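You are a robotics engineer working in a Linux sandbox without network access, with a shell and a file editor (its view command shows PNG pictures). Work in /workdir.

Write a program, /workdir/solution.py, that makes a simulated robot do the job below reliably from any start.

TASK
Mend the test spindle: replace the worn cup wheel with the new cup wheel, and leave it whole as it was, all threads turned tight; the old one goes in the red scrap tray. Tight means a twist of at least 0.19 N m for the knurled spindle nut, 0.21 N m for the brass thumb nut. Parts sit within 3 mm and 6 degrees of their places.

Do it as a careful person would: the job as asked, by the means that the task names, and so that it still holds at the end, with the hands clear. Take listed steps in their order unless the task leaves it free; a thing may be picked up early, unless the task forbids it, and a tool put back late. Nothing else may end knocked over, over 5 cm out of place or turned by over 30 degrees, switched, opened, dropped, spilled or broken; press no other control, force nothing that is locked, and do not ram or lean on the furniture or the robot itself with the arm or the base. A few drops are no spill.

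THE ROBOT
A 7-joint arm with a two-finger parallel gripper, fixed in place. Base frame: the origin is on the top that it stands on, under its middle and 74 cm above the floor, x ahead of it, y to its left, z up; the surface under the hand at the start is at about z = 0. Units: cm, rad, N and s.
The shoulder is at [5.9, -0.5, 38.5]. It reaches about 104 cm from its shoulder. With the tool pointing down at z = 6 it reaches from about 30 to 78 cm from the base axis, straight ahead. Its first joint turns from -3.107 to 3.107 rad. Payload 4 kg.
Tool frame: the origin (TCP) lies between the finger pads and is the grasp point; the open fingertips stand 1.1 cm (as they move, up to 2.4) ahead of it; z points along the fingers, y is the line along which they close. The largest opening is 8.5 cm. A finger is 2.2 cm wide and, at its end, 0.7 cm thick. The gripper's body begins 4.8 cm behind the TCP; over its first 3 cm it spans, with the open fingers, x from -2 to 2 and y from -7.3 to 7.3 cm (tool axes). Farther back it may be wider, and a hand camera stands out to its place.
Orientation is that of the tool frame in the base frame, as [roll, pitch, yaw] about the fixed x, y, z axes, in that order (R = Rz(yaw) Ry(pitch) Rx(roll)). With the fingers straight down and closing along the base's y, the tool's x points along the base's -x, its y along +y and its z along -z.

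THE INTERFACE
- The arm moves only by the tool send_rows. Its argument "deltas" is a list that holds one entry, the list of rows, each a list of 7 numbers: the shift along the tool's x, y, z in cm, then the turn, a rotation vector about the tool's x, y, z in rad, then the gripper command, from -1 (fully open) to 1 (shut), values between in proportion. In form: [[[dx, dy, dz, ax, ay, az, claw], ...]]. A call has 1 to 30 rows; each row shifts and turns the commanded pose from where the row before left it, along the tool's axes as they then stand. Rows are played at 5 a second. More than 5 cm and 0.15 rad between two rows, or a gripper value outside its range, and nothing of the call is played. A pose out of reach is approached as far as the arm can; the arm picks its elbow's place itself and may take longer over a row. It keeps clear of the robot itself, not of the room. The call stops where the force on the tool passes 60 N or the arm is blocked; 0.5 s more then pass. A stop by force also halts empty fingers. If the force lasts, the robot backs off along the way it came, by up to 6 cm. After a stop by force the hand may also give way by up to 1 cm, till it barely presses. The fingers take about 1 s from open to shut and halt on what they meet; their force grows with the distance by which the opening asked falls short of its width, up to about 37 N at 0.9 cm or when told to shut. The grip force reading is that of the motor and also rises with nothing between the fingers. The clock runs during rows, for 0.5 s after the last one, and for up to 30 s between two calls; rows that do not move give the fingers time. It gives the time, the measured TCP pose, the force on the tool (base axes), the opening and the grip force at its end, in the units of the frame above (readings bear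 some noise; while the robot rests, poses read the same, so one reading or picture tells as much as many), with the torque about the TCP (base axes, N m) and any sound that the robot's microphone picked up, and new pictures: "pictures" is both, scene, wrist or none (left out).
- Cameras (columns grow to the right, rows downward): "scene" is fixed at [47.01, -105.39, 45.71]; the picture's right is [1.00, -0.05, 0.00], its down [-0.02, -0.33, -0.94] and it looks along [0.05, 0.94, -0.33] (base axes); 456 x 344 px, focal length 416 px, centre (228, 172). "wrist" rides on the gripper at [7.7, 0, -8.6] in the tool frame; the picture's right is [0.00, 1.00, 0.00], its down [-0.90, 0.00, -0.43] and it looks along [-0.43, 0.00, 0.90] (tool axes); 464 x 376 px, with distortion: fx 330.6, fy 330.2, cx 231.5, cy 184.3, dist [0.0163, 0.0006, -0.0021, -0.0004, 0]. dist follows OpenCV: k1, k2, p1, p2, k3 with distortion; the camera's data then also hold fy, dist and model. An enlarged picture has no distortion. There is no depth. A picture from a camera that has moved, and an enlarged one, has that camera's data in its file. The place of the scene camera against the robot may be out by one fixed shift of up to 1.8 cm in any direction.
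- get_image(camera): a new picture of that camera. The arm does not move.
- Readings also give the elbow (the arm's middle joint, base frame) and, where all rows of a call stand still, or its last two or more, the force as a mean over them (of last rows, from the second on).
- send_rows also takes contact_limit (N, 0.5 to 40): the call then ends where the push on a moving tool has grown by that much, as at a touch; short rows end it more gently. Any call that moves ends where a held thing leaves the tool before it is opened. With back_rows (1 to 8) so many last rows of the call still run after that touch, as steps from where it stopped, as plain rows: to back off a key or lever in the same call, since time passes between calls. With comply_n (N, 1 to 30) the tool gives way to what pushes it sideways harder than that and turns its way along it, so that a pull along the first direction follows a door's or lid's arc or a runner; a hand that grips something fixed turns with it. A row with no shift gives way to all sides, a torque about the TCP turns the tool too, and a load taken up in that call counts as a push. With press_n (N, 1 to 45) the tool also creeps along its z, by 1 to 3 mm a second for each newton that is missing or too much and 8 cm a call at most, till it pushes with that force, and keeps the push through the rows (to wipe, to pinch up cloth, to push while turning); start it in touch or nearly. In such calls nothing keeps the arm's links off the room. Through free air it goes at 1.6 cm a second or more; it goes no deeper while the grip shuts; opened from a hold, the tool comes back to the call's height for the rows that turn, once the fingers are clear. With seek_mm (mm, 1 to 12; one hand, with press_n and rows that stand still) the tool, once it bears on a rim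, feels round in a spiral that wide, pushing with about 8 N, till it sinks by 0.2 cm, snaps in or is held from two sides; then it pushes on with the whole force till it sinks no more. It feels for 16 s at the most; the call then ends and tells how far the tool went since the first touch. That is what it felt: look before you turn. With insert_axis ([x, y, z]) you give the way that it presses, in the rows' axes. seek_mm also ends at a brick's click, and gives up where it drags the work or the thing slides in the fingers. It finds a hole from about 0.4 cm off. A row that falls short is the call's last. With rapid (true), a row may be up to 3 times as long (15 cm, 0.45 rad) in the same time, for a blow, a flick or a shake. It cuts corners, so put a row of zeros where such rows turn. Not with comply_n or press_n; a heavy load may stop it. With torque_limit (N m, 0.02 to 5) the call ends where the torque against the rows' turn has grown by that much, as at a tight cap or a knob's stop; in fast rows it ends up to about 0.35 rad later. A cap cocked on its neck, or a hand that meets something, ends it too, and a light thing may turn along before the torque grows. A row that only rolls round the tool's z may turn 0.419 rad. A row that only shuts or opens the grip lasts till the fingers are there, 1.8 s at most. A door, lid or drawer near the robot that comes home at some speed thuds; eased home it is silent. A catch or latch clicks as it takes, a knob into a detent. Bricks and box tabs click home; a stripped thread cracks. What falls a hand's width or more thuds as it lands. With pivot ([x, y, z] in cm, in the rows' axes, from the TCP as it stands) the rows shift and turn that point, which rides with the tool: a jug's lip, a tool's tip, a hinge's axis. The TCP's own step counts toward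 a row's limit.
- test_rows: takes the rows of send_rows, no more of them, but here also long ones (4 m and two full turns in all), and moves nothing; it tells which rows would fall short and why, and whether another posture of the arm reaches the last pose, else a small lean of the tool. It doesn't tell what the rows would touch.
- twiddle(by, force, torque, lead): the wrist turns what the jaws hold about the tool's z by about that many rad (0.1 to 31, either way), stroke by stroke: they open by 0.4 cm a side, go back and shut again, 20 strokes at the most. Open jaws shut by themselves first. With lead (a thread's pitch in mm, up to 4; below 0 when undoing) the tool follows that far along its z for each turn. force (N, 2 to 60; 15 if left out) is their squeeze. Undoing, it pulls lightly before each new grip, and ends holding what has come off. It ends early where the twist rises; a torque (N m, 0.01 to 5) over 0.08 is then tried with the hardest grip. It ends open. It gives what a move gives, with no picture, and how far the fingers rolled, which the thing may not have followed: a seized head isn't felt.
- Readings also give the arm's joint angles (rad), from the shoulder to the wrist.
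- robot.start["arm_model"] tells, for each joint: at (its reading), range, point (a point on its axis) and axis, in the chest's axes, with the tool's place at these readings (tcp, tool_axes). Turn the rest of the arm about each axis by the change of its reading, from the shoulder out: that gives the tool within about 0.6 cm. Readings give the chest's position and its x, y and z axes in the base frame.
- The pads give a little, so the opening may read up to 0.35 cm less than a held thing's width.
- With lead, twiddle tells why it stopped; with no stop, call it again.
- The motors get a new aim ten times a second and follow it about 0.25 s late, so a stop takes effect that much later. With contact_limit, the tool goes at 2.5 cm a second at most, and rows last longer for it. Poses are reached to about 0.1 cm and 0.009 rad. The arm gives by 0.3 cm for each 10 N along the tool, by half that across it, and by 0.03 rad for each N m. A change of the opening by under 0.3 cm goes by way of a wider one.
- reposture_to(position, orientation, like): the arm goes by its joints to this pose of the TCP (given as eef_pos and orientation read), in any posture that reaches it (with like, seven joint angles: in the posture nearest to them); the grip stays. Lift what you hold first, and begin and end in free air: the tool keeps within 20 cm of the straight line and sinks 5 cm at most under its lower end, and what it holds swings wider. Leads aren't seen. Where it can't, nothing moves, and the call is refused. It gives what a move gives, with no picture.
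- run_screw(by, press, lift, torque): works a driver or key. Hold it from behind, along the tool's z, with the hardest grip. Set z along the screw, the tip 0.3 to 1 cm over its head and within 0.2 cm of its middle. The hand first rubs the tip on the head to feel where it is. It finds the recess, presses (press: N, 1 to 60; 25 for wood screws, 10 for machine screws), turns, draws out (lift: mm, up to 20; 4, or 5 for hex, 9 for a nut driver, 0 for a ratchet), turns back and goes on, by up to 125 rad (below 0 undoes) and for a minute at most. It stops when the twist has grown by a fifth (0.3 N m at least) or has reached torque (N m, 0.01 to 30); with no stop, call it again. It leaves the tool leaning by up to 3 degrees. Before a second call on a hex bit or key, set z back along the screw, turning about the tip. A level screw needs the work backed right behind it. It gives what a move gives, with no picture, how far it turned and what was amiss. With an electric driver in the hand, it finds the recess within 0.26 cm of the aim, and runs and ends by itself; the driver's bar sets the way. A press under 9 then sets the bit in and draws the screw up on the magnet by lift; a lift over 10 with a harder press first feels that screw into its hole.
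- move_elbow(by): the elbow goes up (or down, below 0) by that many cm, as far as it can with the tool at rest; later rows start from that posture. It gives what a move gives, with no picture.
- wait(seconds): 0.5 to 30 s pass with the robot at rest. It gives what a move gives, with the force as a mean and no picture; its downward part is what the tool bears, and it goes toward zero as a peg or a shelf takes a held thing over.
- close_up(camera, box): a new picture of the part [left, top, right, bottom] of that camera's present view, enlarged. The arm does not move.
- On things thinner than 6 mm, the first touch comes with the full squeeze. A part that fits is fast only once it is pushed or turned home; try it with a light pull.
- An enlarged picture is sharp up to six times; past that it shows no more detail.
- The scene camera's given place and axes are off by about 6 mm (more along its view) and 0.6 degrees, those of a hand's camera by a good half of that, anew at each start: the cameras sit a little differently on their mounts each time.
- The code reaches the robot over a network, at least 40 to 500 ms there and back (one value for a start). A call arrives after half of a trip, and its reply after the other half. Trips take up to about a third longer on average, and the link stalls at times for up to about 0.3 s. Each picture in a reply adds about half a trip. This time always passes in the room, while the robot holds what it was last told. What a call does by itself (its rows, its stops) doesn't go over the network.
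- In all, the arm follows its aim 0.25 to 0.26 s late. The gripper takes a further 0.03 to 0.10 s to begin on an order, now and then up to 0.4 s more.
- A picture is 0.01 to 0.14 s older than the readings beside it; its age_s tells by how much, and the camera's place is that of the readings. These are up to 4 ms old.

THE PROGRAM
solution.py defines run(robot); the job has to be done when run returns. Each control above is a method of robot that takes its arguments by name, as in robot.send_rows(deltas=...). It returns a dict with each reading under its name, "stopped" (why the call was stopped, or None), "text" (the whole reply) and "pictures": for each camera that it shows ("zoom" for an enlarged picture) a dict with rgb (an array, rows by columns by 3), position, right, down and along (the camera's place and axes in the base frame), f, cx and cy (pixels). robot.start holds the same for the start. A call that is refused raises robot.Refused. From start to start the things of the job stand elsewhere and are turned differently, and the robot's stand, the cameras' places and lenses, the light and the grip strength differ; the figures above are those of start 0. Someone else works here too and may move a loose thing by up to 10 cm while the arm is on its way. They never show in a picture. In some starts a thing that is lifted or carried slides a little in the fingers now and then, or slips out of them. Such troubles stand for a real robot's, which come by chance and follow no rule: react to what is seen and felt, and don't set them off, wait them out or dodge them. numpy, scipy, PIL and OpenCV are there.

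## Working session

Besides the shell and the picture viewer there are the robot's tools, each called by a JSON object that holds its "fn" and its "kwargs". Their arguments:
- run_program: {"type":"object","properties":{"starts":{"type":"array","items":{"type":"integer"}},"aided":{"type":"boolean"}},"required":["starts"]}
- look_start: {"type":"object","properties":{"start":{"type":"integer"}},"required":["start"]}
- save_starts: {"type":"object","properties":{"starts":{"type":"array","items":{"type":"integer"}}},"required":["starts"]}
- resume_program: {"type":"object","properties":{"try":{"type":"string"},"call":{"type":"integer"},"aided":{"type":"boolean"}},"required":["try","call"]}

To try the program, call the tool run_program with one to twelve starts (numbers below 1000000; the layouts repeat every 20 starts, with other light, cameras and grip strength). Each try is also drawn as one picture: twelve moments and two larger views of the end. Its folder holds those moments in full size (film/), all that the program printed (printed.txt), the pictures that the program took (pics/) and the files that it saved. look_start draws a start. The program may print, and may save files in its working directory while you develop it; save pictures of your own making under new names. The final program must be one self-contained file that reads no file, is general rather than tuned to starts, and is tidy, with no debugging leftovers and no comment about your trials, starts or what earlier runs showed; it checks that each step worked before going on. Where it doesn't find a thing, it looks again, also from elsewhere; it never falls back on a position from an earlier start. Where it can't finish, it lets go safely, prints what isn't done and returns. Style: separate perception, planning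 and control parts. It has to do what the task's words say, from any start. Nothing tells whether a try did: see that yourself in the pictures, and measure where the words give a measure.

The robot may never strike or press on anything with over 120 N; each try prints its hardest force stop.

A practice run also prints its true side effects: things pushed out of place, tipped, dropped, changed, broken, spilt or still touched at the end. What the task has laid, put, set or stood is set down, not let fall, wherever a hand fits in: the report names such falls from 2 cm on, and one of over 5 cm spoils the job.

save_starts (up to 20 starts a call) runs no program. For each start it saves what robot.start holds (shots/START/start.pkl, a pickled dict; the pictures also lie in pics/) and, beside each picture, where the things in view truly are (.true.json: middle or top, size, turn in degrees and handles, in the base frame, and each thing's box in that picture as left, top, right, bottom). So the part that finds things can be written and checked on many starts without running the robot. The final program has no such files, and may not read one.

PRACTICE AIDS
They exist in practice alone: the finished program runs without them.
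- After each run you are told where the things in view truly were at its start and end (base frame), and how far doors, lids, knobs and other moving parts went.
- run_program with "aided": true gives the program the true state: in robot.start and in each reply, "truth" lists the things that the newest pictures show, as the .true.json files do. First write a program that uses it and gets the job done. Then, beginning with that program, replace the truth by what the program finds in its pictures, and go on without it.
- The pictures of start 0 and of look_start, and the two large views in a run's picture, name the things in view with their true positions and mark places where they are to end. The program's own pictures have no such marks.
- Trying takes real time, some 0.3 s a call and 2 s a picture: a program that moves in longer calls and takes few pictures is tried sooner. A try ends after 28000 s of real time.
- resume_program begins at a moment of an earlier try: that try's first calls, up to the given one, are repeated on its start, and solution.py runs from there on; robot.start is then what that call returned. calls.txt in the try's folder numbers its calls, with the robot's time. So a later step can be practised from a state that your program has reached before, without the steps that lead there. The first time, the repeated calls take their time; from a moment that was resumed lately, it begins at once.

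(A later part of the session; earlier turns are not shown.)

View /workdir/runs/013_start21/film.png

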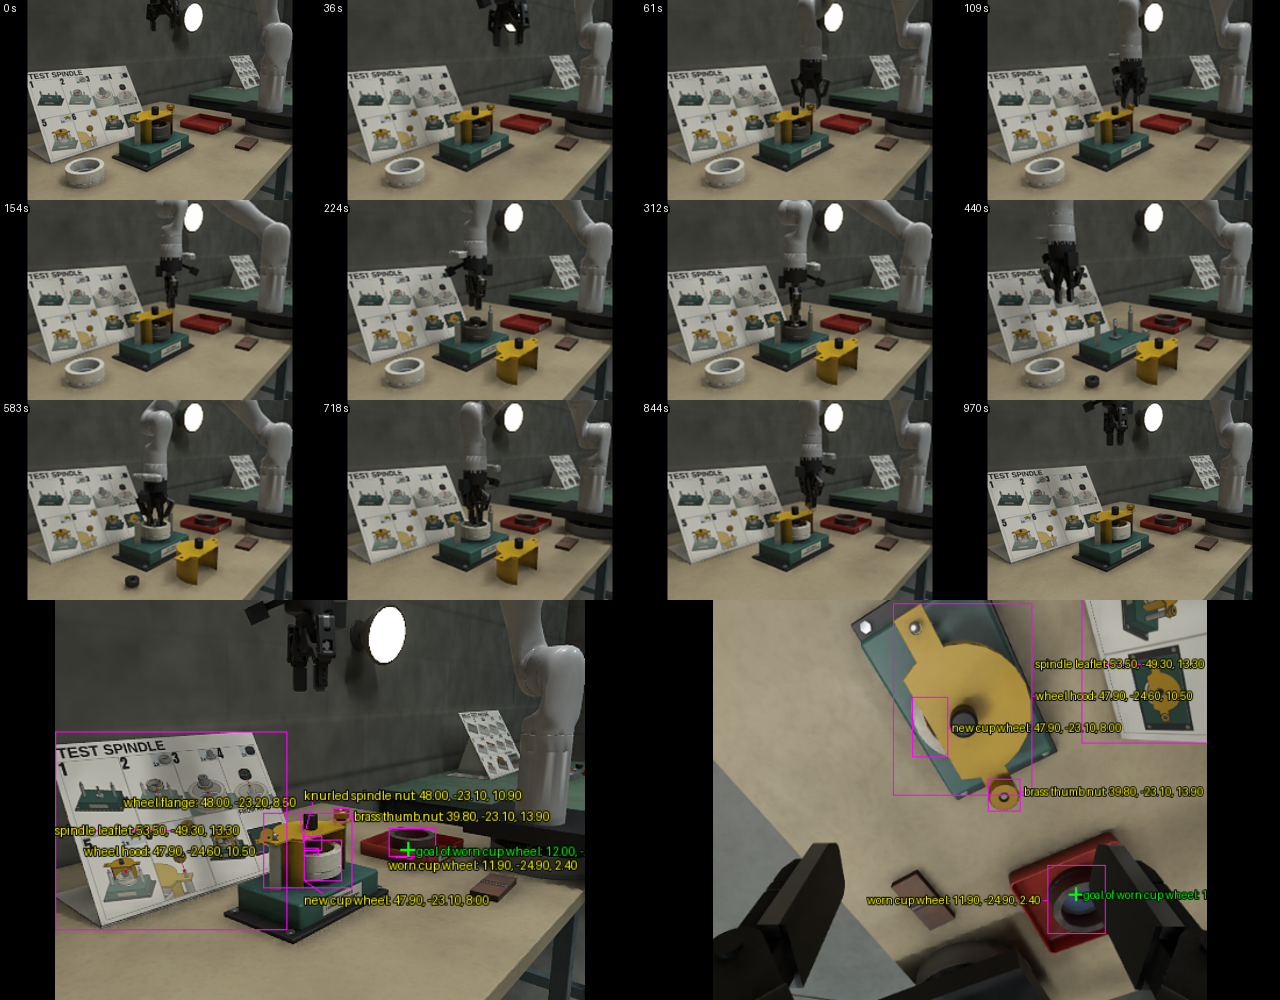

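```bash
cd /workdir && grep -A9 -B5 "Trying again" runs/013_start21/printed.txt | cut -c1-330; grep -A8 "Trying again" runs/013_start33/printed.txt | cut -c1-330; grep -h "probe<set_down" runs/013_*/printed.txt | cut -c1-125; grep -A26 "step fit the wheel flange" runs/013_start21/printed.txt | cut -c1-175
```

```text
465.1 move<reach_for<pick [71.6, -32.09, 7.03] [-3.136, -0.187, -1.052] F [-0.04, -0.05, -0.02] M 0.03 gap 2.85 q -0.042 -0.728
466.9 probe<reach_for<pick [71.83, -32.48, 4.11] [-3.135, -0.187, -1.052] F [0.8, 0.6, -0.5] M -0.01 gap 2.85 q -0.037 -0.724
468.4 set_gap<close_on<pick<fit [71.84, -32.45, 4.14] [-3.138, -0.187, -1.053] F [0.82, 0.39, 0.44] M -0.01 gap 1.35 q -0.037 -0.724
  # confirm confirm<check_grip<take_hold<pick<fit new cup wheel 0.85 [ 75.67 -30.49  -0.09] tilt 0.5 head -0.1
470.0 probe<pick<fit [71.76, -32.44, 5.12] [-3.136, -0.187, -1.051] F [0.5, -0.1, -4.2] M -0.02 gap 1.35 q -0.037 -0.721
Trying again: the new cup wheel needs a squarer grip.
473.9 move<travel<set_down [70.31, -6.71, 8.33] [3.138, -0.19, -0.004] F [-0.13, 0.45, -4.16] M -0.02 gap 1.35 q -0.295 -0.157
475.7 move<travel<set_down [70.27, -6.61, 6.26] [3.138, -0.19, -0.004] F [0.08, 0.02, -3.92] M 0.01 gap 1.35 q -0.281 -0.164
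477.9 probe<set_down<park [70.25, -6.67, 5.63] [-3.14, -0.192, -0.005] F [-0.3, 0.2, 0.1] M 0.0 gap 1.44 q -0.281 -0.161 stopped in row 8: the force on the tool changed by as much as was asked; the commanded pose now lies on the row's line, as far along as the tool got
479.3 set_gap<let_go<set_down<park [70.24, -6.71, 5.63] [-3.141, -0.192, -0.005] F [-0.11, -0.09, 0.04] M 0.01 gap 2.84 q -0.281 -0.161
481.2 back_off<set_down<park [69.31, -6.7, 10.53] [-3.141, -0.19, -0.005] F [-0.14, 0.07, 0.24] M 0.01 gap 2.84 q -0.3 -0.148
  # confirm confirm<set_down<park<free_hand new cup wheel 0.49 [70.6  -2.39  1.68] tilt 1.1 head 59.5
485.1 move<travel<overlook [64.87, -2.29, 36.06] [-3.14, -0.159, -0.033] F [-0.05, 0.19, 0.31] M -0.01 gap 2.84 q -0.389 -0.161
486.9 set_gap<overlook<search<set_down [64.86, -2.29, 36.02] [-3.14, -0.157, -0.033] F [0.15, -0.01, -0.12] M -0.01 gap 8.43 q -0.389 -0.161
  # spot spot<search<set_down<park<free_hand new cup wheel 0.94 [70.64 -2.53  0.  ] tilt 0.0 head 0.0
Trying again: the new cup wheel needs a squarer grip.
437.9 move<travel<set_down [68.84, -11.99, 6.21] [3.131, -0.602, -0.258] F [-0.38, 0.17, -3.81] M 0.0 gap 1.48 q 0.154 -0.295
442.1 probe<set_down<park [68.89, -12.02, 4.33] [3.133, -0.606, -0.258] F [-0.1, 0.4, -3.3] M -0.02 gap 1.48 q 0.155 -0.295 stopped in row 18: the force on the tool changed by as much as was asked; the commanded pose now lies on the row's line, as far along as the tool got
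443.2 set_gap<let_go<set_down<park [68.8, -11.95, 4.31] [3.133, -0.606, -0.258] F [-0.01, -0.08, -0.54] M 0.0 gap 2.78 q 0.157 -0.295
444.9 back_off<set_down<park [66.12, -11.18, 8.42] [3.133, -0.606, -0.258] F [-0.15, 0.09, 0.38] M -0.03 gap 2.78 q 0.166 -0.286
  # confirm confirm<set_down<park<free_hand new cup wheel 0.96 [70.51 -8.    0.09] tilt 0.8 head -0.1
446.9 back_off<free_hand [63.36, -10.48, 12.54] [3.133, -0.606, -0.258] F [0.06, 0.12, 0.08] M 0.0 gap 2.78 q 0.175 -0.276
449.6 move<travel<reach_for [70.91, -3.62, 8.64] [3.136, -0.014, -0.117] F [-0.37, 0.41, 0.16] M -0.01 gap 2.78 q -0.108 -0.129
  # confirm confirm<reach_for<pick<fit new cup wheel 0.92 [70.57 -8.04  0.1 ] tilt 0.3 head -0.1
212.9 probe<set_down<park [53.57, -34.1, 2.89] [3.14, 0.0, -0.712] F [-0.3, -0.1, 0.1] M -0.03 gap 2.77 q -0.328 -0.386 stopp
247.3 probe<set_down<park [32.41, -26.97, 10.41] [-3.139, -0.058, 0.786] F [-0.9, -0.1, -2.0] M 0.03 gap 2.39 q -0.635 0.815 
402.6 probe<set_down<park [59.48, -27.5, 2.89] [3.134, -0.001, -0.459] F [0.6, 0.7, -0.6] M -0.01 gap 3.48 q -0.26 -0.209 sto
440.8 probe<set_down<park [35.58, -41.57, 3.35] [-3.136, -0.037, -1.047] F [0.2, 0.1, 0.1] M 0.01 gap 2.48 q -0.103 -0.25 sto
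482.6 probe<set_down<scrap [67.48, -36.13, 4.57] [-3.135, 0.0, 1.314] F [0.3, -0.2, -3.4] M -0.01 gap 1.26 q -0.642 1.684 sto
185.3 probe<set_down<park [40.04, -7.58, 2.82] [-3.14, 0.005, -0.194] F [-0.6, 0.0, 0.7] M -0.01 gap 2.71 q -0.084 -0.602 sto
216.2 probe<set_down<park [52.0, -3.8, 10.41] [-3.14, -0.051, -1.58] F [-0.7, -1.0, -4.2] M -0.03 gap 2.4 q -0.077 -1.705 sto
357.6 probe<set_down<park [68.09, -13.49, 2.93] [3.142, 0.004, -0.244] F [0.4, 0.5, 0.2] M -0.05 gap 3.45 q -0.274 -0.215 sto
391.9 probe<set_down<park [28.44, -24.45, 3.41] [3.14, -0.002, -0.794] F [-0.7, 0.3, 0.5] M -0.01 gap 2.59 q -0.01 -0.225 sto
429.5 probe<set_down<scrap [11.88, -29.2, 4.49] [3.136, 0.003, -0.002] F [0.4, -0.5, -3.7] M -0.02 gap 1.25 q 0.049 0.812 sto
477.9 probe<set_down<park [70.25, -6.67, 5.63] [-3.14, -0.192, -0.005] F [-0.3, 0.2, 0.1] M 0.0 gap 1.44 q -0.281 -0.161 stop
177.0 probe<set_down<park [39.48, -7.54, 2.81] [3.142, -0.002, -0.18] F [-0.2, -0.7, 1.0] M 0.02 gap 2.71 q -0.04 -0.473 stop
206.7 probe<set_down<park [51.97, -3.83, 10.39] [-3.135, -0.059, -1.574] F [-0.6, 0.2, -2.1] M -0.02 gap 2.43 q 0.003 -1.625 
339.6 probe<set_down<park [67.94, -19.53, 2.94] [-3.14, 0.008, -0.244] F [-0.3, 0.0, 0.7] M -0.01 gap 3.48 q -0.267 -0.096 st
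372.6 probe<set_down<park [28.47, -24.54, 3.42] [-3.142, -0.025, 0.787] F [0.6, 0.3, -0.7] M -0.01 gap 2.53 q -0.098 0.796 st
409.8 probe<set_down<scrap [12.86, -28.48, 5.03] [-3.133, 0.005, -2.88] F [-0.6, 0.1, -4.2] M 0.0 gap 1.31 q -0.059 -0.977 st
442.1 probe<set_down<park [68.89, -12.02, 4.33] [3.133, -0.606, -0.258] F [-0.1, 0.4, -3.3] M -0.02 gap 1.48 q 0.155 -0.295 s
## step fit the wheel flange
534.7 move<travel<reach_for [28.43, -24.57, 18.86] [3.14, -0.01, -0.749] F [-0.59, -0.17, 0.05] M 0.01 gap 2.82 q -0.208 -0.093
540.1 move<travel<reach_for [28.36, -24.53, 7.81] [3.14, -0.008, -0.757] F [-0.25, -0.42, -0.13] M -0.03 gap 2.82 q -0.054 -0.162
541.5 set_gap<reach_for<pick<fit [28.36, -24.53, 7.81] [3.14, -0.008, -0.757] F [0.17, 0.06, -0.04] M 0.01 gap 4.07 q -0.054 -0.162
  # confirm confirm<reach_for<pick<fit wheel flange 0.96 [ 28.48 -24.56   0.02] tilt 0.6 head 134.9
543.1 move<reach_for<pick [28.35, -24.52, 6.32] [3.14, -0.008, -0.757] F [-0.05, -0.34, -0.28] M 0.03 gap 4.07 q -0.037 -0.166
544.9 probe<reach_for<pick [28.44, -24.56, 3.38] [3.14, -0.008, -0.757] F [-0.9, -0.1, 1.2] M 0.01 gap 4.07 q -0.007 -0.168
546.5 set_gap<close_on<pick<fit [28.43, -24.54, 3.38] [3.14, -0.008, -0.757] F [0.06, 0.3, 0.36] M 0.01 gap 2.61 q -0.007 -0.168
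  # confirm confirm<check_grip<take_hold<pick<fit wheel flange 0.83 [ 28.47 -24.6    0.06] tilt 0.4 head 134.9
548.1 probe<pick<fit [28.49, -24.6, 4.3] [3.14, -0.008, -0.757] F [0.8, 0.0, -1.7] M -0.01 gap 2.61 q -0.016 -0.166
552.5 move<travel<slip_on [47.8, -23.02, 19.72] [3.136, -0.003, 0.293] F [0.38, 0.16, -1.04] M -0.02 gap 2.61 q -0.461 0.464
554.9 move<travel<slip_on [47.99, -23.02, 16.47] [3.136, -0.003, 0.293] F [0.4, 0.1, -1.26] M 0.01 gap 2.61 q -0.445 0.424
  # confirm confirm<check_grip<slip_on<fit wheel flange 0.84 [ 47.98 -23.06  13.12] tilt 0.1 head -165.0
556.4 move<slip_on<fit [48.03, -23.01, 15.57] [3.136, -0.003, 0.293] F [0.18, 0.02, -1.18] M 0.02 gap 2.61 q -0.436 0.417
557.6 move<slip_on<fit [48.02, -23.14, 15.39] [3.134, -0.003, 0.293] F [0.1, -0.14, -1.16] M 0.01 gap 2.61 q -0.433 0.419
561.6 probe<slip_on<fit [48.08, -23.16, 13.59] [3.136, -0.003, 0.294] F [-1.0, 0.8, -0.7] M -0.01 gap 2.61 q -0.414 0.407 stopped in row 17: the force on the tool changed by a
562.8 rest<slip_on<fit [48.08, -23.16, 13.61] [3.136, -0.003, 0.294] F [-0.35, 0.33, -1.24] M 0.02 gap 2.61 q -0.414 0.407
  # confirm confirm<check_grip<slip_on<fit wheel flange 0.85 [ 48.08 -23.18  10.35] tilt 0.4 head -164.9
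582.8 seek<slip_on<fit [47.97, -23.16, 10.57] [3.136, -0.012, 0.291] F [-1.33, 0.97, 5.83] M -0.04 gap 2.61 q -0.368 0.4 the tool went since the first touch: [-0.11, -0.02, -0
584.3 probe<slip_on<fit [47.99, -23.17, 10.55] [3.136, -0.014, 0.293] F [-0.2, -0.5, 0.5] M 0.0 gap 2.61 q -0.37 0.401 stopped in row 4: the force on the tool changed by as mu
585.5 rest<slip_on<fit [47.98, -23.16, 10.55] [3.136, -0.014, 0.293] F [0.12, 0.06, -0.16] M 0.03 gap 2.61 q -0.37 0.401
  # confirm confirm<check_grip<slip_on<fit wheel flange 0.77 [ 47.99 -23.21   7.28] tilt 0.2 head -165.0
587.0 set_gap<let_go<fit [47.97, -23.16, 10.55] [3.136, -0.014, 0.293] F [0.12, -0.33, -0.17] M 0.01 gap 4.13 q -0.37 0.401
588.9 back_off<fit [47.85, -23.12, 15.62] [3.136, -0.014, 0.293] F [-0.16, 0.22, 0.61] M 0.04 gap 4.13 q -0.419 0.443
  # confirm confirm<fit wheel flange 0.8 [ 47.99 -23.25   7.34] tilt 0.5 head -165.0
## step fit the knurled spindle nut
592.9 move<travel<reach_for [68.1, -13.54, 18.65] [-3.127, 0.005, -0.265] F [0.1, -0.01, 0.24] M 0.0 gap 4.13 q -0.281 -0.176
```

```bash
cd /workdir && grep -n -E "^2[0-3][0-9] " runs/013_start21/calls.txt | grep -v send_rows; ls runs/013_start21/pics/2[0-4]*.png; ls runs/013_start33/pics/2[0-3]*.png;  grep -B6 -A4 "probe<set_down<scrap" runs/013_start33/printed.txt | cut -c1-170
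```

```text
202:202 463.7 s close_up
206:206 468.5 s get_image
213:213 481.3 s close_up
216:216 487.1 s get_image
217:217 487.4 s close_up
222:222 497.6 s close_up
226:226 502.6 s get_image
230:230 512.0 s get_image
236:236 527.6 s get_image
239:239 531.0 s close_up
runs/013_start21/pics/203_zoom.png
runs/013_start21/pics/211_zoom.png
runs/013_start21/pics/215_zoom.png
runs/013_start21/pics/219_wrist.png
runs/013_start21/pics/223_zoom.png
runs/013_start21/pics/224_wrist.png
runs/013_start21/pics/230_zoom.png
runs/013_start21/pics/235_zoom.png
runs/013_start21/pics/238_wrist.png
runs/013_start21/pics/239_zoom.png
runs/013_start21/pics/244_zoom.png
runs/013_start21/pics/248_wrist.png
runs/013_start33/pics/201_zoom.png
runs/013_start33/pics/209_zoom.png
runs/013_start33/pics/214_zoom.png
runs/013_start33/pics/218_wrist.png
runs/013_start33/pics/221_zoom.png
runs/013_start33/pics/222_wrist.png
runs/013_start33/pics/229_zoom.png
runs/013_start33/pics/234_zoom.png
runs/013_start33/pics/238_wrist.png
392.1 probe<pick<scrap [51.09, -19.91, 16.32] [-3.142, 0.0, -0.787] F [0.7, -0.2, -3.8] M -0.01 gap 1.31 q -0.141 -0.483
397.0 move<travel<scrap [13.96, -32.9, 26.08] [3.138, -0.004, -1.342] F [-0.46, -0.17, -3.83] M 0.01 gap 1.31 q 0.0 -0.012
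  # confirm confirm<scrap scrap tray 0.65 [ 11.73 -24.25   0.  ] tilt 0.0 head 0.1
  # confirm confirm<check_grip<scrap worn cup wheel 0.9 [  9.74 -33.94  22.  ] tilt 0.8 head 148.3
401.2 move<travel<set_down [12.81, -28.33, 16.6] [-3.133, 0.005, -2.88] F [-0.28, 0.15, -4.02] M 0.0 gap 1.31 q 0.346 -1.124
406.2 move<travel<set_down [12.92, -28.45, 6.61] [-3.133, 0.005, -2.88] F [0.06, 0.04, -4.04] M 0.02 gap 1.31 q -0.016 -0.979
409.8 probe<set_down<scrap [12.86, -28.48, 5.03] [-3.133, 0.005, -2.88] F [-0.6, 0.1, -4.2] M 0.0 gap 1.31 q -0.059 -0.977 stopped in row 15: the force on the tool change
411.1 set_gap<let_go<set_down<scrap [12.89, -28.34, 4.93] [-3.133, 0.005, -2.88] F [0.09, 0.18, -0.62] M 0.03 gap 2.78 q -0.065 -0.979
412.9 back_off<set_down<scrap [12.79, -28.32, 9.91] [-3.133, 0.005, -2.88] F [0.03, 0.23, 0.37] M 0.02 gap 2.78 q 0.098 -0.979
  # confirm confirm<set_down<scrap worn cup wheel 0.93 [ 11.73 -24.3    0.49] tilt 0.6 head 60.2
## step fit the new cup wheel
```

```bash
cd /workdir && ls && ls runs | tail -20 && wc -l src/* && cat src/00_head.py src/10_shapes.py src/15_parts.py
```

```text
dev
pics
runs
shots
solution.py
src
start0
009_start1
010_start1
011_start0
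011_start12
011_start13
012_start1
012_start10
012_start11
012_start14
012_start17
012_start2
012_start3
012_start4
012_start5
012_start6
012_start7
012_start8
013_start20
013_start21
013_start33
  207 src/00_head.py
   73 src/10_shapes.py
   72 src/15_parts.py
  222 src/20_view.py
  127 src/25_eyes.py
  196 src/30_plan.py
   96 src/40_arm.py
  243 src/50_hand.py
  136 src/60_job.py
 1372 total
"""Change the cup wheel of the test spindle.

The spindle is stripped (brass nut, hood, knurled nut, flange, worn wheel), the
worn wheel is laid in the scrap tray, and all is built up again round the new
wheel. Units: cm, rad, N and N m. The file has four parts: geometry,
perception, planning and control; the job itself comes last.
"""
from collections import namedtuple
from contextlib import suppress
from functools import partial

import cv2
import numpy as np
from scipy.optimize import least_squares
from scipy.spatial.transform import Rotation


class Failure(Exception):
    """A step that could not be done."""


# =============================================================================
# Geometry: poses and the shapes of the parts
# =============================================================================

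UP = np.array([0.0, 0.0, 1.0])


def turn(rotvec):
    return Rotation.from_rotvec(rotvec).as_matrix()


def rotvec_of(rot):
    return Rotation.from_matrix(rot).as_rotvec()


def wrap(angle):
    return (angle + np.pi) % (2 * np.pi) - np.pi


def unit(heading):
    return np.array([np.cos(heading), np.sin(heading), 0.0])


def at(point, z):
    return np.array([point[0], point[1], z], float)


def flat_distance(a, b):
    return float(np.hypot(a[0] - b[0], a[1] - b[1]))


def swing(a, b):
    """The least rotation that takes direction a to direction b."""
    axis = np.cross(a, b)
    size = np.linalg.norm(axis)
    if size < 1e-9:
        return np.eye(3) if a @ b > 0 else turn([np.pi, 0, 0])
    return turn(axis / size * np.arctan2(size, a @ b))


def pointing_down(heading, lean=0.0):
    """Tool axes with x along the heading; a lean tips the fingers that way."""
    x = unit(heading)
    return np.c_[x, np.cross(-UP, x), -UP] @ turn([0, lean, 0])


class Pose:
    """A rigid placement: position p and rotation matrix rot."""

    def __init__(self, p, rot=None):
        self.p = np.array(p, float)
        self.rot = np.eye(3) if rot is None else np.array(rot, float)

    def __mul__(self, other):
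        return Pose(self.apply(other.p), self.rot @ other.rot)

    def apply(self, points):
        return np.asarray(points, float) @ self.rot.T + self.p

    def inverse(self):
        return Pose(-self.rot.T @ self.p, self.rot.T)

    def shifted(self, by):
        return Pose(self.p + by, self.rot)

    def at_height(self, z):
        return Pose(at(self.p, z), self.rot)

    def nudged(self, step):
        """Shifted by step[:3] and turned by step[3:], both in its own axes."""
        return self * Pose(step[:3], turn(step[3:]))

    def turned(self, rot, pivot):
        """Turned about a point; both are given in the outer frame."""
        return Pose(pivot + rot @ (self.p - pivot), rot @ self.rot)

    def levelled(self):
        return Pose(self.p, swing(self.axis, UP) @ self.rot)

    @property
    def axis(self):
        return self.rot[:, 2]

    @property
    def tilt(self):
        return float(np.arccos(np.clip(self.rot[2, 2], -1, 1)))

    @property
    def heading(self):
        return float(np.arctan2(self.rot[1, 0], self.rot[0, 0]))


def ring(radius, z, count, centre=(0.0, 0.0), arc=(0.0, 2 * np.pi)):
    """Points and tangents along a level circle or arc."""
    a = arc[0] + (np.arange(count) + 0.5) / count * (arc[1] - arc[0])
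    points = np.c_[centre[0] + radius * np.cos(a), centre[1] + radius * np.sin(a), np.full(count, z)]
    return points, np.c_[-np.sin(a), np.cos(a), np.zeros(count)]


def segment(a, b, count):
    """Points and tangents along a straight edge."""
    a, b = np.array(a, float), np.array(b, float)
    share = (np.arange(count)[:, None] + 0.5) / count
    return a + share * (b - a), np.tile((b - a) / np.linalg.norm(b - a), (count, 1))


def lattice(xs, ys, zs):
    return np.stack(np.meshgrid(xs, ys, zs), axis=-1).reshape(-1, 3).astype(float)


class Shape:
    """A solid with its origin in the middle of its foot; skin holds points on its surface."""

    radius, height, skin = 0.0, 0.0, None
    repeat = 0.0  # the turn about its axis after which it looks the same

    def curves(self, eye):
        raise NotImplementedError

    def contains(self, points):
        raise NotImplementedError

    @property
    def middle(self):
        return UP * self.height / 2

    def spins(self, within=np.pi):
        """Turns about its axis, by up to this angle, that give it different looks."""
        count = round(min(within, self.repeat / 2) / 0.07)
        return [turn(UP * 0.07 * k) for k in range(-count, count + 1)]

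    def hides(self, points, eye):
        sight = eye - points
        sight /= np.linalg.norm(sight, axis=1, keepdims=True)
        span = np.hypot(2 * self.radius, self.height)
        start = np.maximum(((self.middle - points) * sight).sum(axis=1) - span / 2, 0)
        steps = start + np.geomspace(0.12, span, 24)[:, None]
        return self.contains(points + steps[..., None] * sight).any(axis=0)

    def edges(self, eye):
        """Points and tangents of the edges that an eye at this place sees."""
        points, tangents = (np.vstack(c) for c in zip(*self.curves(eye)))
        seen = ~self.hides(points, eye)
        return points[seen], tangents[seen]

    def lowest(self, pose):
        return float(pose.apply(self.skin)[:, 2].min())

    def resting(self, point, rot):
        """The pose with these axes whose middle is over the point and whose lowest edge is level with it."""
        pose = Pose(point - rot @ self.middle, rot)
        return pose.shifted(UP * (point[2] - self.lowest(pose)))


class Turned(Shape):
    """A solid of revolution, given by its section as (radius, height) corners."""

    GRAIN = 0.01

    def __init__(self, section, marks=()):
        self.section = np.array(section, float)
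        self.radius, self.height = self.section.max(axis=0)
        self.rings = [ring(r, z, int(16 + 40 * r / self.radius)) for r, z in [*section, *marks] if r > 0]
        outline = np.vstack([np.linspace(a, b, int(np.linalg.norm(b - a) / 0.8) + 1, endpoint=False)
                             for a, b in zip(self.section, np.roll(self.section, -1, axis=0))])
        self.skin = np.vstack([ring(r, z, int(9 * r) + 4)[0] for r, z in outline])
        corners = np.round(self.section / self.GRAIN).astype(np.int32) + [0, 4]
        filled = cv2.fillPoly(np.zeros(corners.max(axis=0)[::-1] + 5, np.uint8), [corners], 1)
        self.filled = cv2.erode(filled, np.ones((5, 5), np.uint8)).astype(bool)

    def curves(self, eye):
        found = list(self.rings)
        away, bearing = np.hypot(eye[0], eye[1]), np.arctan2(eye[1], eye[0])
        for (r, z0), (r1, z1) in zip(self.section, self.section[1:]):
            if r == r1 and z1 > z0 and 0 < r < away:
                count = min(int(8 * (z1 - z0) / self.radius * away / np.linalg.norm(eye)) + 1, 10)
                for side in (-1, 1):
                    foot = r * unit(bearing + side * np.arccos(r / away))
                    found.append(segment(at(foot, z0), at(foot, z1), count))
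        return found

    def contains(self, points):
        row = np.clip(points[..., 2] / self.GRAIN + 4.5, 0, self.filled.shape[0] - 1)
        column = np.minimum(np.hypot(points[..., 0], points[..., 1]) / self.GRAIN + 0.5, self.filled.shape[1] - 1)
        return self.filled[row.astype(int), column.astype(int)]


class Hood(Shape):
    """The guard: a cut disc with two holed tabs along x, a skirt and a knob."""

    DISC, FLAT, TOP, PLATE = 6.1, -3.05, 7.7, 0.3
    TAB_END, TAB_SIDE, HOLE, HOLE_AT = 9.5, 1.3, 0.5, 8.2
    radius, height, repeat = 9.6, 10.3, 2 * np.pi

    def __init__(self):
        r, top, side, end = self.DISC, self.TOP, self.TAB_SIDE, self.TAB_END
        self.knob = Turned([(0, top), (1.2, top), (1.2, 10.05), (0.95, 10.3), (0, 10.3)])
        root, cut = np.arcsin(side / r), np.arcsin(self.FLAT / r)
        corner = r * np.cos(cut)
        self.outline = [ring(r, top, 44, arc=(root, np.pi - root)), ring(r, top, 5, arc=(cut, -root)),
                        ring(r, top, 5, arc=(np.pi + root, np.pi - cut)), ring(r, 0.0, 24, arc=(cut, np.pi - cut))]
        for way in (-1, 1):
            self.outline.append(segment((way * corner, self.FLAT, 0), (way * corner, self.FLAT, top), 8))
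            for z in (top, top - self.PLATE):
                self.outline += [segment((0, self.FLAT, z), (way * corner, self.FLAT, z), 12),
                                 ring(self.HOLE, z, 16, centre=(way * self.HOLE_AT, 0)),
                                 segment((way * end, -side, z), (way * end, side, z), 8),
                                 segment((way * r, -side, z), (way * end, -side, z), 10),
                                 segment((way * r, side, z), (way * end, side, z), 10)]
        plate = lattice(np.linspace(-end, end, 21), np.linspace(self.FLAT, r, 12), [top])
        skirt = [ring(r, z, 28, arc=(cut, np.pi - cut))[0] for z in np.linspace(0, top, 8)]
        self.skin = np.vstack([plate[self.covers(*plate.T[:2], 0.1)], *skirt, self.knob.skin])

    def curves(self, eye):
        return self.outline + self.knob.curves(eye)

    def covers(self, x, y, margin=0.0):
        disc = (np.hypot(x, y) < self.DISC + margin) & (y > self.FLAT - margin)
        return disc | (abs(x) < self.TAB_END + margin) & (abs(y) < self.TAB_SIDE + margin)

    def contains(self, points):
        x, y, z = np.moveaxis(points, -1, 0)
        plate = self.covers(x, y, -0.03) & (z > self.TOP - self.PLATE)
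        body = (np.hypot(x, y) < self.DISC - 0.03) & (y > self.FLAT + 0.02) & (z > 0)
        return (plate | body) & (z < self.TOP) | self.knob.contains(points)


class Tray(Shape):
    """A square tray with thin walls."""

    INNER, FLOOR = 8.2, 0.4
    radius, height, repeat = 8.5, 3.0, np.pi / 2

    def __init__(self):
        self.outline = [segment(at(half * unit(a) - 7 * unit(a + np.pi / 2), z),
                                at(half * unit(a) + 7 * unit(a + np.pi / 2), z), 20)
                        for a in np.arange(4) * np.pi / 2
                        for half, z in ((self.radius, self.height), (self.radius, 0), (self.INNER, self.FLOOR))]
        self.skin = np.vstack([points for points, _ in self.outline])

    def curves(self, eye):
        return self.outline

    def contains(self, points):
        out, z = abs(points[..., :2]).max(axis=-1), points[..., 2]
        return (out < self.radius - 0.02) & (z > 0) & (z < np.where(out > self.INNER + 0.02, self.height, self.FLOOR))


HOOD_SHAPE = Hood()
TRAY_SHAPE = Tray()
BRASS_SHAPE = Turned([(0.45, 0), (0.9, 0), (0.9, 0.55), (1.4, 0.55), (1.4, 1.79), (1.34, 1.85), (0.51, 1.85),
                      (0.45, 1.79)])
KNURLED_SHAPE = Turned([(0.65, 0), (1.15, 0), (1.15, 0.56), (1.8, 0.56), (1.8, 2.09), (1.74, 2.15), (0.71, 2.15),
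                        (0.65, 2.09)])
FLANGE_SHAPE = Turned([(0.66, 0), (2.06, 0), (2.1, 0.54), (2.04, 0.6), (1.3, 0.6), (1.3, 2.54), (1.24, 2.6),
                       (0.72, 2.6), (0.66, 2.54)])
WHEEL_SHAPE = Turned([(0.67, 0), (5, 0), (5, 3.94), (4.94, 4), (3.88, 4), (3.84, 3.94), (3.84, 1.2), (0.67, 1.2)],
                     marks=[(3.13, 1.2)])


class Thing:
    """Something that can be recognised; pose is where it was last seen or felt."""

    def __init__(self, name, shape, tint):
        self.name, self.shape, self.tint, self.pose = name, shape, tint, None

    @property
    def middle(self):
        return self.pose.apply(self.shape.middle)


Pinch = namedtuple("Pinch", "out height width")
Thread = namedtuple("Thread", "pitch length twist")


class Part(Thing):
    """A part of the spindle.

    seat is the place of its foot in the spindle's frame, and pin_top the height
    of the pin that it slips over. pinch tells where the fingers take it.
    """

    def __init__(self, name, shape, tint, seat, pin_top, pinch, thread=None):
        super().__init__(name, shape, tint)
        self.seat, self.pin_top, self.pinch, self.thread = Pose(seat), pin_top, pinch, thread
        self.opening = pinch.width + 1.5


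class Station:
    """The things of the job. The spindle's frame has x toward the brass nut and y toward its back."""

    SHAFT_TOP, STUD_TOP, BASE_TOP = 11.65, 14.65, 4.5

    def __init__(self):
        post, rim = Hood.HOLE_AT, Pinch(4.35, 2.6, 1.3)
        self.frame = None
        self.tray = Thing("scrap tray", TRAY_SHAPE, "red")
        self.worn = Part("worn cup wheel", WHEEL_SHAPE, "grey or blue", (0, 0, 6.0), self.SHAFT_TOP, rim)
        self.new = Part("new cup wheel", WHEEL_SHAPE, "grey or blue", (0, 0, 6.0), self.SHAFT_TOP, rim)
        self.flange = Part("wheel flange", FLANGE_SHAPE, "grey", (0, 0, 7.2), self.SHAFT_TOP, Pinch(0, 1.8, 2.6))
        self.knurled = Part("knurled spindle nut", KNURLED_SHAPE, "black", (0, 0, 9.8), self.SHAFT_TOP,
                            Pinch(0, 1.4, 3.55), Thread(0.175, 1.1, 0.19))
        self.hood = Part("wheel hood", HOOD_SHAPE, "yellow", (0, 0, 5.3), self.STUD_TOP - Hood.TOP + Hood.PLATE,
                         Pinch(0, 9.0, 2.4))
        self.brass = Part("brass thumb nut", BRASS_SHAPE, "yellow", (post, 0, 13.0), self.STUD_TOP,
                          Pinch(0, 1.3, 2.8), Thread(0.125, 0.8, 0.21))
        self.things = [self.tray, self.worn, self.new, self.flange, self.knurled, self.hood, self.brass]
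        self.body = np.vstack([lattice(np.linspace(-10, 10, 21), np.linspace(-6.7, 6.7, 15), [self.BASE_TOP]),
                               lattice(np.linspace(-12, 12, 25), np.linspace(-7.5, 7.5, 16), [1.0]),
                               ring(2.0, 6.0, 16)[0], ring(0.5, self.SHAFT_TOP, 6)[0],
                               *(ring(0.7, self.STUD_TOP, 8, centre=(x, 0))[0] for x in (-post, post))])

    def seat(self, part):
        return self.frame * part.seat

    def others(self, thing):
        return [other for other in self.things if other is not thing and other.pose is not None]

    def on_pin(self, part):
        return (flat_distance(part.pose.p, self.seat(part).p) < 0.8 and part.pose.p[2] < part.pin_top
                and part.pose.tilt < 0.3)

    def seated(self, part):
        off = self.seat(part).inverse() * part.pose
        top = UP * part.pinch.height
        return np.linalg.norm(off.apply(top) - top) < 0.3 and off.tilt < 0.1

    def in_tray(self, part):
        off = self.tray.pose.inverse() * part.pose
        return abs(off.apply(part.shape.middle)[:2]).max() < 4 and off.apply(part.shape.skin)[:, 2].max() < 5.4
```

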